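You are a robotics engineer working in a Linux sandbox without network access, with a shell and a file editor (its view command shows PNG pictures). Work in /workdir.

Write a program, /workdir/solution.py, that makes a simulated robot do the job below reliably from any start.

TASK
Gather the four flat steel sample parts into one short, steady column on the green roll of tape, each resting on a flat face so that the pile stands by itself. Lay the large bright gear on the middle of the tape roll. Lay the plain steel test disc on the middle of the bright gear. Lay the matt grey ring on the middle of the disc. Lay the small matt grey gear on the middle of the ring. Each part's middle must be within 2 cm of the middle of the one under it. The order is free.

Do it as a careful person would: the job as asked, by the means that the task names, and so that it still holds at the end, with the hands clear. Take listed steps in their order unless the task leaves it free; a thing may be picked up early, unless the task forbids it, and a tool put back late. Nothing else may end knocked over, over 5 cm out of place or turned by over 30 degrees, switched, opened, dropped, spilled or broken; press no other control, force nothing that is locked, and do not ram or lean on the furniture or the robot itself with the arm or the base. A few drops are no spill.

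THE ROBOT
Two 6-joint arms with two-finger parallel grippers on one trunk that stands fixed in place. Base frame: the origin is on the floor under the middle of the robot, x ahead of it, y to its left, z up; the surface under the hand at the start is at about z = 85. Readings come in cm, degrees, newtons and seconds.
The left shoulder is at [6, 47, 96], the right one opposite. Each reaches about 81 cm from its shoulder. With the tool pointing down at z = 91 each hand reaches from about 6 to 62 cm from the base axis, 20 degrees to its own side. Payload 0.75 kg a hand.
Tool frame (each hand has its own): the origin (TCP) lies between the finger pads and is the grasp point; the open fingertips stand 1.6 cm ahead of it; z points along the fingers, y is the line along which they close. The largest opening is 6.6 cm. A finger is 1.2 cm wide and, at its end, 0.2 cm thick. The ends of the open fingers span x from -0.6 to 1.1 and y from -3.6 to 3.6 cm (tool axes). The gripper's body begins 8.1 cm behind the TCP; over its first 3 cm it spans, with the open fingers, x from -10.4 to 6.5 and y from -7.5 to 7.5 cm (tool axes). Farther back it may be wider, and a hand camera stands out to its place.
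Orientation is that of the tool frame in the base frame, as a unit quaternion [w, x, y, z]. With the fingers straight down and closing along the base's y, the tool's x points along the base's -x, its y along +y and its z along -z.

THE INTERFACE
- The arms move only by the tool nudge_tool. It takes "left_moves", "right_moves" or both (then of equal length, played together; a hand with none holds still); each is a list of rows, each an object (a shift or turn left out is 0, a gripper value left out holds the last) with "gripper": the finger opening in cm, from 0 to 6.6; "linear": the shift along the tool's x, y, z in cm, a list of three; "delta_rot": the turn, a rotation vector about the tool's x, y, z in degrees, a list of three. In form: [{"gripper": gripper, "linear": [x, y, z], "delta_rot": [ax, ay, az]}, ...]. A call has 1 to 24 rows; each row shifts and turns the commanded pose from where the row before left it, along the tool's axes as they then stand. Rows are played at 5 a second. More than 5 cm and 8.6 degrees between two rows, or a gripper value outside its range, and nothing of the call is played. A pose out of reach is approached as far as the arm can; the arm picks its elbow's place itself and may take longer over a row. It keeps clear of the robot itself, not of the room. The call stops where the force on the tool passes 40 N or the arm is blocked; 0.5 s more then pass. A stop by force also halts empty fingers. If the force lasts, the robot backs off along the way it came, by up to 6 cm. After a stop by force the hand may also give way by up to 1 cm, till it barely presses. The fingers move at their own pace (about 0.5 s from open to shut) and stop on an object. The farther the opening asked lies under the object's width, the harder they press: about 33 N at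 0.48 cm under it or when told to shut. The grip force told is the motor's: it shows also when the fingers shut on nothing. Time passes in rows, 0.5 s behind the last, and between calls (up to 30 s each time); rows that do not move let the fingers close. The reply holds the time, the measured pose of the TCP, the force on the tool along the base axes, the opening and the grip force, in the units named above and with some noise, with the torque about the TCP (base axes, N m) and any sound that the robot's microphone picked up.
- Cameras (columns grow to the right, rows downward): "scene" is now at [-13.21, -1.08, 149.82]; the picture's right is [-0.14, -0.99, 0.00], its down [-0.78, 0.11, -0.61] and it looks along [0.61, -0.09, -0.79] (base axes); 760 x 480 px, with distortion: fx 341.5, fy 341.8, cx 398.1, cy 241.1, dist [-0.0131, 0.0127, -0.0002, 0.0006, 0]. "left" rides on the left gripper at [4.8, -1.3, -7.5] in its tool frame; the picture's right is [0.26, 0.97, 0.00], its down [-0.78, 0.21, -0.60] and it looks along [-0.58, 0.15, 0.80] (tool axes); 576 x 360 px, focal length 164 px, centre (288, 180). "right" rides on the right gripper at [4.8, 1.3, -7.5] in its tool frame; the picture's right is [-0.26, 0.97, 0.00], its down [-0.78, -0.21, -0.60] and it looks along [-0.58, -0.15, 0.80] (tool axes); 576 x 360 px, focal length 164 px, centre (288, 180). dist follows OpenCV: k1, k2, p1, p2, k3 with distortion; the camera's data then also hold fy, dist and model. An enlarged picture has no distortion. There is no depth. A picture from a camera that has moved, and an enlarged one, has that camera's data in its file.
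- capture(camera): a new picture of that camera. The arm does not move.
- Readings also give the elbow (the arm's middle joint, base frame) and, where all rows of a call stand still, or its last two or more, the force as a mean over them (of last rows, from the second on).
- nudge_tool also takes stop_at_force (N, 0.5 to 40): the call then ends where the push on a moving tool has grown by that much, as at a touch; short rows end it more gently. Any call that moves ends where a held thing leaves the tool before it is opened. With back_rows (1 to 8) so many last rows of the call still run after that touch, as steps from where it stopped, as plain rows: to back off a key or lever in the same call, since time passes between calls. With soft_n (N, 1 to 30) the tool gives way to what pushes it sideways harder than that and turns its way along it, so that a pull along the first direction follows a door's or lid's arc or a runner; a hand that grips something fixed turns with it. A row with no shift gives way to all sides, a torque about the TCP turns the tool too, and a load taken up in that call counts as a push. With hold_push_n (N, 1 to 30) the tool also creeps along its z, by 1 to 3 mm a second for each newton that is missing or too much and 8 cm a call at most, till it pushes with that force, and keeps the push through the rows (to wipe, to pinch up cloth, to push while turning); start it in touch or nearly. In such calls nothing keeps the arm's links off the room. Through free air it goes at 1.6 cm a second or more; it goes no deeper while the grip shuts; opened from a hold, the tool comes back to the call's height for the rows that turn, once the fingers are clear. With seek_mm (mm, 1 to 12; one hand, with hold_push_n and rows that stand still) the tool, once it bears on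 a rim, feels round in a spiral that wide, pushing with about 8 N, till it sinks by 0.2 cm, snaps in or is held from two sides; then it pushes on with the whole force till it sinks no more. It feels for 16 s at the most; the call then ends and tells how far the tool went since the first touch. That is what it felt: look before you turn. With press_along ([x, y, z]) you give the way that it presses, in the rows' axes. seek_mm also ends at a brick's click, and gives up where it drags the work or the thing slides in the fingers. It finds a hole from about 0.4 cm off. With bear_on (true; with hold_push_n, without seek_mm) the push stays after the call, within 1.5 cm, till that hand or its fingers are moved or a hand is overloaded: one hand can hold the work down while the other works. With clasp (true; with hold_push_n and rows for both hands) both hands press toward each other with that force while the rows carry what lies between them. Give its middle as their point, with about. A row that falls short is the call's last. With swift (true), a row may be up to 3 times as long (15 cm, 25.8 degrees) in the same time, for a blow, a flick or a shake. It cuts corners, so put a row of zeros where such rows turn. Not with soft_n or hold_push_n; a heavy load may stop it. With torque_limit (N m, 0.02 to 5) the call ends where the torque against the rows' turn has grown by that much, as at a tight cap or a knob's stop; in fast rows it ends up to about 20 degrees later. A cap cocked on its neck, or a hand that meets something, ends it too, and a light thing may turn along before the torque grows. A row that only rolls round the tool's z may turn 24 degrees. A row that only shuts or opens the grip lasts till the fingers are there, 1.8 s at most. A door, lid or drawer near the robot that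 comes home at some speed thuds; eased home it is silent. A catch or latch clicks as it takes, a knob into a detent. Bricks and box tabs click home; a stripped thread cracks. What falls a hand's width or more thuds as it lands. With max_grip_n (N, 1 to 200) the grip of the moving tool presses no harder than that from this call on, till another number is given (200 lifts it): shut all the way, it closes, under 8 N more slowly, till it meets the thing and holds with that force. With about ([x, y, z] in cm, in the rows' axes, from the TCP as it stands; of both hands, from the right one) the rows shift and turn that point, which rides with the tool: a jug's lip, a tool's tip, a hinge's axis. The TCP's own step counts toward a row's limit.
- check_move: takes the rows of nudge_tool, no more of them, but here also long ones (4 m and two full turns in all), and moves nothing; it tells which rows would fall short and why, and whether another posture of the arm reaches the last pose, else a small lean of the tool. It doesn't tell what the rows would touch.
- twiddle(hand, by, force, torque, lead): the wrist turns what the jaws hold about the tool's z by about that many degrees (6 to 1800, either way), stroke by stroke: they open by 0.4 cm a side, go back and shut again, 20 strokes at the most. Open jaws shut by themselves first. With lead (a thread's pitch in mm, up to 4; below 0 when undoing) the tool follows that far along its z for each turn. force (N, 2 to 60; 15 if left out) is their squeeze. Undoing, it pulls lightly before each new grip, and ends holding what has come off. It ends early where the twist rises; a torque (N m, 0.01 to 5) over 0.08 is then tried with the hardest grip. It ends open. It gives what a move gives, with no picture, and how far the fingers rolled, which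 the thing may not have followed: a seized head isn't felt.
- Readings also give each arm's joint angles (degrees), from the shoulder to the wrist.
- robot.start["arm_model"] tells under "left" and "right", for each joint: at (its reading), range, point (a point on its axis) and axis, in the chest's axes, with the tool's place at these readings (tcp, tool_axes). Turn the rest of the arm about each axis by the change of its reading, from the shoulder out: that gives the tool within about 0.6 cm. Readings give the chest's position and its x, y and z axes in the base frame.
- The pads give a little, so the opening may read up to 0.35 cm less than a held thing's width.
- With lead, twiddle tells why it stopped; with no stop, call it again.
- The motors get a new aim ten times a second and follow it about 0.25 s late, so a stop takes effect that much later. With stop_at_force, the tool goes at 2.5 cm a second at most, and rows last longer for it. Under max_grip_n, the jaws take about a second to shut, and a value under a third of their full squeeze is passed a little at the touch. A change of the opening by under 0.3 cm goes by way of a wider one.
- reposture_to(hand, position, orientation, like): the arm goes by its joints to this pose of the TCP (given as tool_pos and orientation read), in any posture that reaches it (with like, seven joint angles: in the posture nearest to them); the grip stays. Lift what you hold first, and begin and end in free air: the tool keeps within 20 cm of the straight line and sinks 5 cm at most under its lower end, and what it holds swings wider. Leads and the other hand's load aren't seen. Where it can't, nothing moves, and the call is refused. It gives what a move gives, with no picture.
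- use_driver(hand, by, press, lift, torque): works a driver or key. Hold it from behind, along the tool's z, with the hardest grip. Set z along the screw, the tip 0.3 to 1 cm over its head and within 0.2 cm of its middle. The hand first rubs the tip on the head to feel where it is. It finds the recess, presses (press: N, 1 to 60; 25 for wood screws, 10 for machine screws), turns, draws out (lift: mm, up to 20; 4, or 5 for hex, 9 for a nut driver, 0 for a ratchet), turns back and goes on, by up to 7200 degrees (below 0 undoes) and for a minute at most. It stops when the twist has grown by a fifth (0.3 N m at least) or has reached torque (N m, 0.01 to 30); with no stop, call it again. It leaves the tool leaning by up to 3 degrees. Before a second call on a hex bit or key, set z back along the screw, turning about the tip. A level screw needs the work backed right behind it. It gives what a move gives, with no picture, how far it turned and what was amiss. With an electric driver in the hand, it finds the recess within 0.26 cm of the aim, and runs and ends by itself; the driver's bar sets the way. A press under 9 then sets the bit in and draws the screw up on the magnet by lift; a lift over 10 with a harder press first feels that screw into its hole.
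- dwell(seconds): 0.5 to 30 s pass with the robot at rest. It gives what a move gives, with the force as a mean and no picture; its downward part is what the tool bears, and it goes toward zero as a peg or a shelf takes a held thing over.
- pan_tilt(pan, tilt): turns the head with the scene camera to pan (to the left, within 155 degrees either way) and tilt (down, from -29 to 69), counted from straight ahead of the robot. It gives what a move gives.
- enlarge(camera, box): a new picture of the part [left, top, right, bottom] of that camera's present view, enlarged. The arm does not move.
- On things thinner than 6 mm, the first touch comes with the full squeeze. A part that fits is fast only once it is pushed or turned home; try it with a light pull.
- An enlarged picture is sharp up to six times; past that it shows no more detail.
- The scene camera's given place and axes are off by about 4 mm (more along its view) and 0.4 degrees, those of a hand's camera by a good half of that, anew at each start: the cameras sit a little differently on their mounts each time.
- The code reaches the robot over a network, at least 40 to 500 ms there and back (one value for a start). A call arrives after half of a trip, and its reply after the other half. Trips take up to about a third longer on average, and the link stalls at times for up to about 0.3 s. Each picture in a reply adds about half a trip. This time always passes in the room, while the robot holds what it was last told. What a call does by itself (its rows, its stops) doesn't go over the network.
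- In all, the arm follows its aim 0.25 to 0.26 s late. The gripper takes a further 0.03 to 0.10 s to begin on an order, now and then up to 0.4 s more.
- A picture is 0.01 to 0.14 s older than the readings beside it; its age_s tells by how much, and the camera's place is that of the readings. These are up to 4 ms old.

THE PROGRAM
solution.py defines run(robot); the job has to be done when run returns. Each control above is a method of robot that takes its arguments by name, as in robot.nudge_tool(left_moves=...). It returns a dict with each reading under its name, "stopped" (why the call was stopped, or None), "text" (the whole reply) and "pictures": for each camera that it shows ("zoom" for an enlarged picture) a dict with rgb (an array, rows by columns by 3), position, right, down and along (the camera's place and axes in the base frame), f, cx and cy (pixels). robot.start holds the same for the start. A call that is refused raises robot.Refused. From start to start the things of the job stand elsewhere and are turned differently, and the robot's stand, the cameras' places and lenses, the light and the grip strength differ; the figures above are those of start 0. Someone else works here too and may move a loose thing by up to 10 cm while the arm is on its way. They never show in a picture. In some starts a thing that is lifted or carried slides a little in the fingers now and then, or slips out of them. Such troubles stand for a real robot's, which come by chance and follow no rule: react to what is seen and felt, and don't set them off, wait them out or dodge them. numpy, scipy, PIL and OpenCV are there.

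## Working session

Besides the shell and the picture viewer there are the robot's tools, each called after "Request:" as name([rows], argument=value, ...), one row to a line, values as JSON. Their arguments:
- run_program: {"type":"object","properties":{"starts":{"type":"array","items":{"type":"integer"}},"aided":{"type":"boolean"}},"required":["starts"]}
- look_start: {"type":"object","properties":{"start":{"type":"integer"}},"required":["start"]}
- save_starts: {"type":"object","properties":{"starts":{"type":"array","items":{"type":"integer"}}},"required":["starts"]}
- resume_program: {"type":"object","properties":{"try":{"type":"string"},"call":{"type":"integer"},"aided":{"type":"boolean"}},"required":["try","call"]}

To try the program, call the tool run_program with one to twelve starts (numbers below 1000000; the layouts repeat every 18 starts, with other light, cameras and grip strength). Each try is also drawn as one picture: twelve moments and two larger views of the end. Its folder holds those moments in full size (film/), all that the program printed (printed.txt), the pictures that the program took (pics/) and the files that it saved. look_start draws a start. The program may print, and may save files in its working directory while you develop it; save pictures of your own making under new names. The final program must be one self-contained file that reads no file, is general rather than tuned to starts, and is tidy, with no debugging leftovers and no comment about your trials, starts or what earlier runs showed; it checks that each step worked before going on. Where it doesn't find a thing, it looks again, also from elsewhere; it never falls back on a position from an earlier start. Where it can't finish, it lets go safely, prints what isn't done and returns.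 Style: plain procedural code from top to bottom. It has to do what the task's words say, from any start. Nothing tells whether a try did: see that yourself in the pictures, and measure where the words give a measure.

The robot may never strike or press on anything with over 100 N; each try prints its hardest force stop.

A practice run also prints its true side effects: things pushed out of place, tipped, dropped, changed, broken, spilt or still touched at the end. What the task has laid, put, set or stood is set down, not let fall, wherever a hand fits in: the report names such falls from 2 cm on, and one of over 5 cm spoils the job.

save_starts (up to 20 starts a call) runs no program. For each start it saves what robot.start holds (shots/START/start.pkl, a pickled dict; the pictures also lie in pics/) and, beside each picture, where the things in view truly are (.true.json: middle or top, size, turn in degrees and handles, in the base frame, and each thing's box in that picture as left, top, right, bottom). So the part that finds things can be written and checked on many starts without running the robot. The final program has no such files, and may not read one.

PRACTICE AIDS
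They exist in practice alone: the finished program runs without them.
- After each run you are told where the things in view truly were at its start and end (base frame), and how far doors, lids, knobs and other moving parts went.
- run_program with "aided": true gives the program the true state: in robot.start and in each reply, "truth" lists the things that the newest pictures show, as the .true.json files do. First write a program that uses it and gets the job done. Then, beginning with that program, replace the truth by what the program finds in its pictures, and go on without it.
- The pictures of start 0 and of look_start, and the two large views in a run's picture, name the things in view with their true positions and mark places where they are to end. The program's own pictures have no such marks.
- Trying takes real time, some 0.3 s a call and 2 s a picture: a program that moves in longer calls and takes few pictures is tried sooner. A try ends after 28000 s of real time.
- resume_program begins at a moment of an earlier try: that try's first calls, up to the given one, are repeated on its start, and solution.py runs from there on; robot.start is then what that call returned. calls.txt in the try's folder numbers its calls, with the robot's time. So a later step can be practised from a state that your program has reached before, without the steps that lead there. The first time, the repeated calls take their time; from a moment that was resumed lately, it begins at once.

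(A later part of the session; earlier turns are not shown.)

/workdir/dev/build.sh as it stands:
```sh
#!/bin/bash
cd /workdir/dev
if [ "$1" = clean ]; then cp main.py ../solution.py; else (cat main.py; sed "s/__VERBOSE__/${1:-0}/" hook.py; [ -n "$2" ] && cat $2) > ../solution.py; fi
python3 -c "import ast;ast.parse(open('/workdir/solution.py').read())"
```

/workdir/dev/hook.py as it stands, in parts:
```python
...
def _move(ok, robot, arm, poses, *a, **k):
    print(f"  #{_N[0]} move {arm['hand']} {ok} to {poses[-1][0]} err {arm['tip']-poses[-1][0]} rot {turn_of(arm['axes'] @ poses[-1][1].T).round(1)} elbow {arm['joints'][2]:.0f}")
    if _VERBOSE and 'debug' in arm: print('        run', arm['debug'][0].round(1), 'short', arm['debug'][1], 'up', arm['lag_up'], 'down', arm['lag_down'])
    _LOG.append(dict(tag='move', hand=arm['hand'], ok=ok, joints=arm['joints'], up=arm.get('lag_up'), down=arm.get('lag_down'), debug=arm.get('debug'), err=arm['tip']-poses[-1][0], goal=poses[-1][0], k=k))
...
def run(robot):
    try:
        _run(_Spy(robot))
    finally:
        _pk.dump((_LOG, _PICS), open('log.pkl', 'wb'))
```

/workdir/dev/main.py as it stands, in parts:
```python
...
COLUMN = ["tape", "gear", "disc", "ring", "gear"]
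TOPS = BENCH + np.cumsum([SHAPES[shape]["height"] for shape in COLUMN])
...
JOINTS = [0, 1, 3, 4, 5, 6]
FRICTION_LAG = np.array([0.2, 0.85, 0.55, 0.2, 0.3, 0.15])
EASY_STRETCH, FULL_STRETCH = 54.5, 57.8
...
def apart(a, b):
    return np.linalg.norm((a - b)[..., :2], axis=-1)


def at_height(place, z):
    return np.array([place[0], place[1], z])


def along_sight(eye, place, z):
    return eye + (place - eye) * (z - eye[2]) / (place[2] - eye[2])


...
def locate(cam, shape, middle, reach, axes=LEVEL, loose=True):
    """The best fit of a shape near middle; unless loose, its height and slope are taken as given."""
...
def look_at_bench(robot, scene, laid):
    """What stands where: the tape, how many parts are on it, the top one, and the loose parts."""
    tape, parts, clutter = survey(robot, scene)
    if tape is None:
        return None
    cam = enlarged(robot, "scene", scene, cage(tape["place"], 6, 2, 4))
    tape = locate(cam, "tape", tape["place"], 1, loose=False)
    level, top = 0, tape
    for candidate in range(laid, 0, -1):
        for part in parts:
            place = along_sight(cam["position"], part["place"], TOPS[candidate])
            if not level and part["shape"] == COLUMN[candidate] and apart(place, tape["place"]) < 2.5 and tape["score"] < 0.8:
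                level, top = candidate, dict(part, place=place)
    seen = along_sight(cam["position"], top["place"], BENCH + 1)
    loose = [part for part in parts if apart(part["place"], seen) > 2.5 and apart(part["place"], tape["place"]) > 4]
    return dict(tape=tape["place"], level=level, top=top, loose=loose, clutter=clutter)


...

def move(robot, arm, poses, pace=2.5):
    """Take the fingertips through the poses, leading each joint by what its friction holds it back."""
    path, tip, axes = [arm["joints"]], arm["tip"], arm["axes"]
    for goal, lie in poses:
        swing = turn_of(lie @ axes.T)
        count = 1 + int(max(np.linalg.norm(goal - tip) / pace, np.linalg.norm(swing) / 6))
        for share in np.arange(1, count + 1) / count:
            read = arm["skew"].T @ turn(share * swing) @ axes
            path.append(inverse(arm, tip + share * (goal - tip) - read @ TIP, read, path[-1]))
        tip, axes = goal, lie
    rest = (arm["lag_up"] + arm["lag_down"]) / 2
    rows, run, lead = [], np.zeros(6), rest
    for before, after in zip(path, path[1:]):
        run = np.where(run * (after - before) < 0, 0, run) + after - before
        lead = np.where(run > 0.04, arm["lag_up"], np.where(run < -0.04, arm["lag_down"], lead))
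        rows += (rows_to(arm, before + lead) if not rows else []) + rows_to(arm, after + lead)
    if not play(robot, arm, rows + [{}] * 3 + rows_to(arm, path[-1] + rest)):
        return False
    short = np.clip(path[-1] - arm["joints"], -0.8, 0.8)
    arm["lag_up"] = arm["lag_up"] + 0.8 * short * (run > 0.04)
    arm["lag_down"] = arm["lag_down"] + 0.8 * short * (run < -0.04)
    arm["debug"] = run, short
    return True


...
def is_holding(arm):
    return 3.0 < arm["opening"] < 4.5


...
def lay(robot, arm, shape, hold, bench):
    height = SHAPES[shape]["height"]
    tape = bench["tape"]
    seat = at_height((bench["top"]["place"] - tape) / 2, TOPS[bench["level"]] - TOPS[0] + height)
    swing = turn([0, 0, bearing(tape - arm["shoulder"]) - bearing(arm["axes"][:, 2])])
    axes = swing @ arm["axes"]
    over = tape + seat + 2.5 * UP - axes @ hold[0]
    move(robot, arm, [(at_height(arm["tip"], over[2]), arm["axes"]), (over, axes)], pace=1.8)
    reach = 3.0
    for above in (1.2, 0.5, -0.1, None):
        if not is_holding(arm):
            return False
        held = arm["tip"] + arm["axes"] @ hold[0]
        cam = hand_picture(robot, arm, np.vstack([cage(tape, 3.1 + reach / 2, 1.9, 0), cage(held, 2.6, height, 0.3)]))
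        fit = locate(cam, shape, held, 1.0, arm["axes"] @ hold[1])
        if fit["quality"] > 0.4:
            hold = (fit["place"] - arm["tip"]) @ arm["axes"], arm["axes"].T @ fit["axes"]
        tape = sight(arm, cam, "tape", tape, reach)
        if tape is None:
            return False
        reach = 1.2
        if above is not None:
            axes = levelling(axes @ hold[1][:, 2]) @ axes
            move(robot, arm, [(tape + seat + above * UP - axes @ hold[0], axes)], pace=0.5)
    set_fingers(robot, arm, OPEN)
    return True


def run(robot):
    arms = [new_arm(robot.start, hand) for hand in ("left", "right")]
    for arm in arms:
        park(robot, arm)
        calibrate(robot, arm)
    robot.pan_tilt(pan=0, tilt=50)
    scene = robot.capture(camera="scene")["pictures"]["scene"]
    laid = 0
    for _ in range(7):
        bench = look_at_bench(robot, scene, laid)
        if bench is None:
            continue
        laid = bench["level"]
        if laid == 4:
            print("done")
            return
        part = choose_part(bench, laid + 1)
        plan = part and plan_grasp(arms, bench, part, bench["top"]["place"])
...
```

View /workdir/pics/a.png

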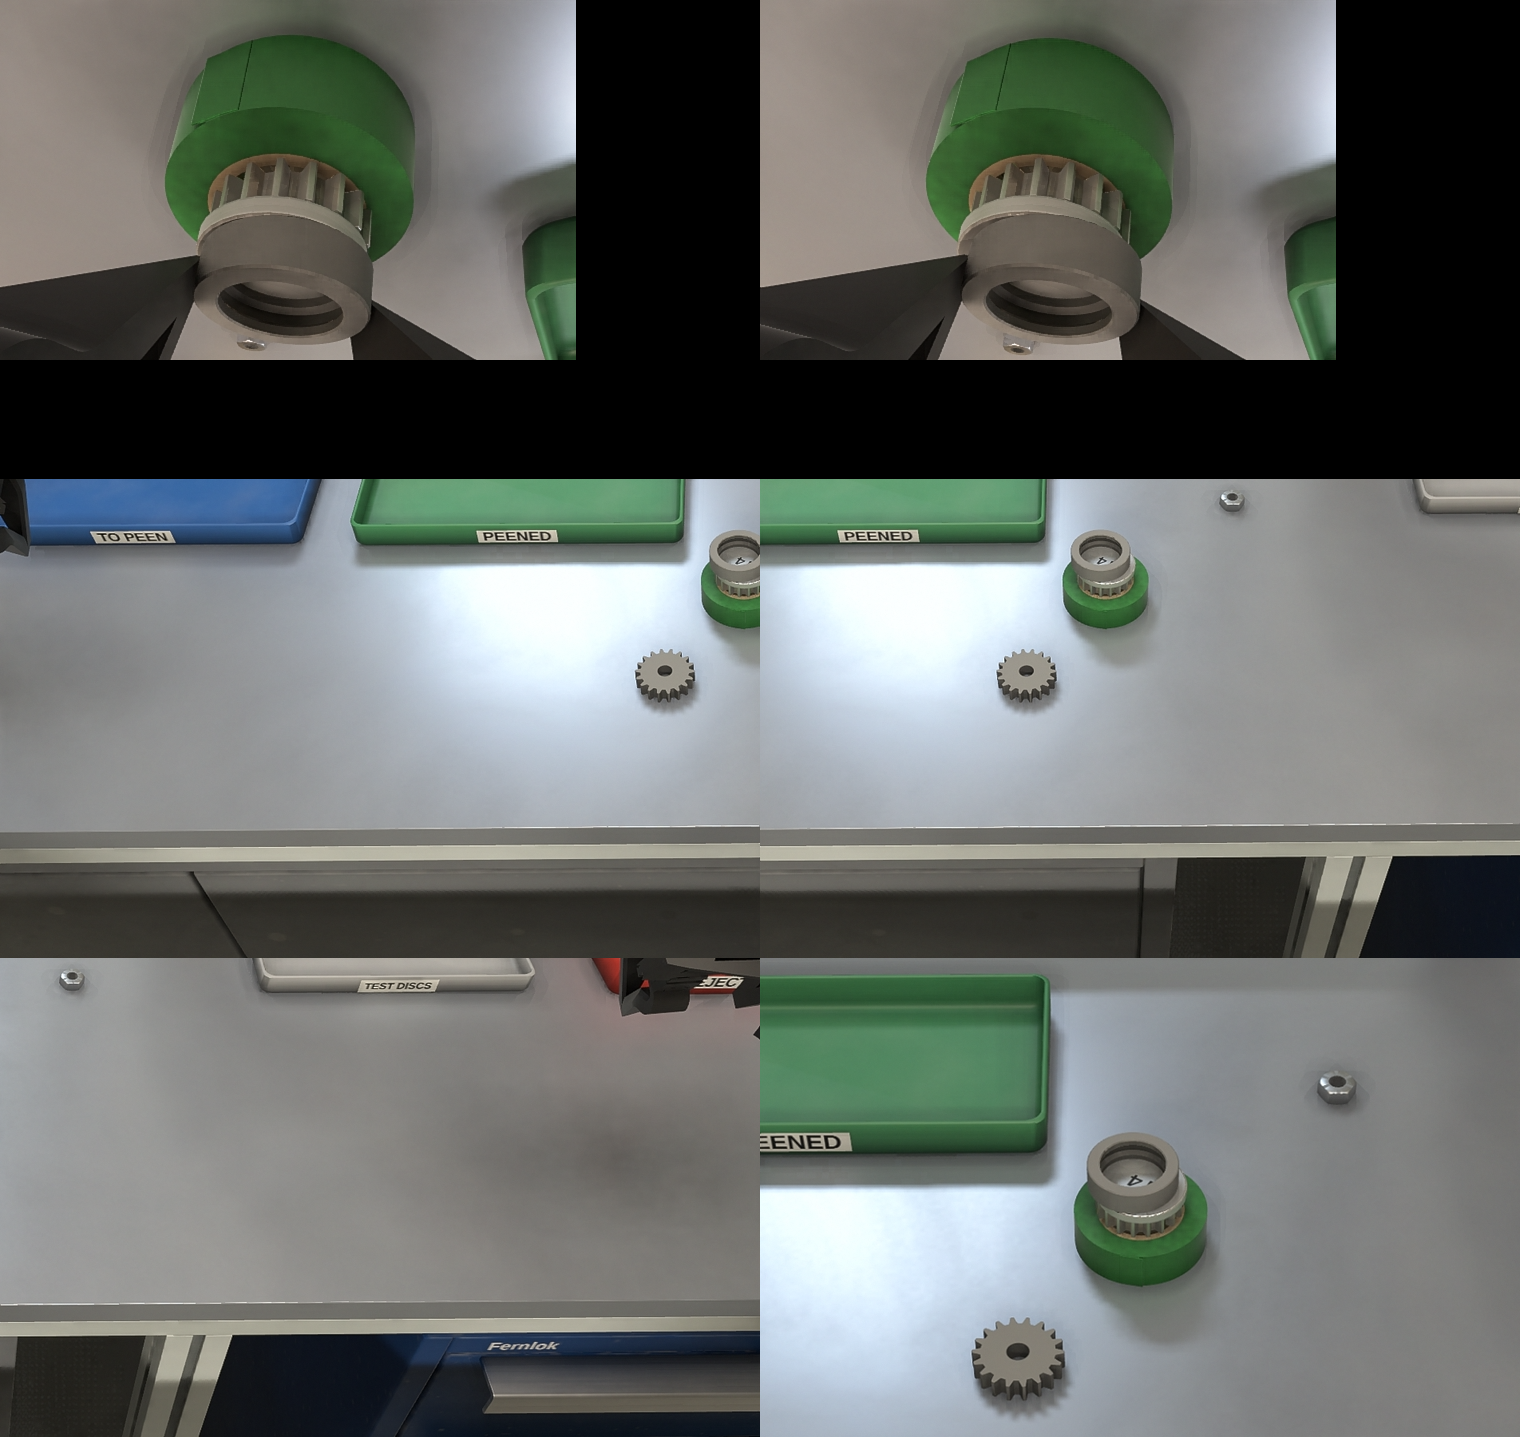

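```bash
cd /workdir/dev; cp main.py main_v1.py; python3 - <<'E'
s=open('main.py').read()
s=s.replace('''FRICTION_LAG = np.array([0.2, 0.85, 0.55, 0.2, 0.3, 0.15])''','''FRICTION_LAG = np.array([0.15, 0.95, 0.55, 0, 0.3, 0])''')
s=s.replace('''    level, top = 0, tape
    for candidate in range(laid, 0, -1):
        for part in parts:
            place = along_sight(cam["position"], part["place"], TOPS[candidate])
            if not level and part["shape"] == COLUMN[candidate] and apart(place, tape["place"]) < 2.5 and tape["score"] < 0.8:
                level, top = candidate, dict(part, place=place)
''','''    fits = [tape] + [locate(cam, COLUMN[k], at_height(tape["place"], TOPS[k]), 2, loose=False) for k in range(1, 5)]
    print("TOPFITS", laid, [(round(float(f["score"]), 2), round(float(f["quality"]), 2)) for f in fits])
    level = int(np.argmax([fit["score"] for fit in fits[:laid + 1]]))
    top = dict(fits[level], cam=cam)
''')
s=s.replace('''    rest = (arm["lag_up"] + arm["lag_down"]) / 2
    rows, run, lead = [], np.zeros(6), rest
''','''    path = [joints + sag(arm, joints) for joints in path]
    rest = (arm["lag_up"] + arm["lag_down"]) / 2
    rows, run, lead = [], np.zeros(6), rest
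''')
s=s.replace('''    short = np.clip(path[-1] - arm["joints"], -0.8, 0.8)
    arm["lag_up"] = arm["lag_up"] + 0.8 * short * (run > 0.04)
    arm["lag_down"] = arm["lag_down"] + 0.8 * short * (run < -0.04)
    arm["debug"] = run, short
''','''    arm["debug"] = run, path[-1] + lead - arm["joints"], is_holding(arm), path[-1] - sag(arm, arm["joints"]) - arm["joints"]
    short = np.clip(path[-1] - sag(arm, arm["joints"]) - arm["joints"], -0.8, 0.8) * (FRICTION_LAG > 0)
    arm["lag_up"] = arm["lag_up"] + 0.5 * short * (run > 0.04)
    arm["lag_down"] = arm["lag_down"] + 0.5 * short * (run < -0.04)
''')
s=s.replace('''def move(robot, arm, poses, pace=2.5):''','''def sag(arm, joints):
    return np.array([0, -0.018 * (joints[1] + 5), 0, 0, -0.7, 0])


def move(robot, arm, poses, pace=2.5):''')
s=s.replace("for above in (1.2, 0.5, -0.1, None):","for above in (1.8, 1.0, 0.4, -0.1, None):")
s=s.replace("for _ in range(7):\n        bench","for _ in range(9):\n        bench")
open('main.py','w').write(s)
h=open('hook.py').read()
h=h.replace("'short', arm['debug'][1],","'lag', arm['debug'][1],")
h=h.replace('''    finally:
''','''    finally:
        print('.\\n' * 60)
''')
open('hook.py','w').write(h)
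E
./build.sh 1
```

```text
(no output)
```

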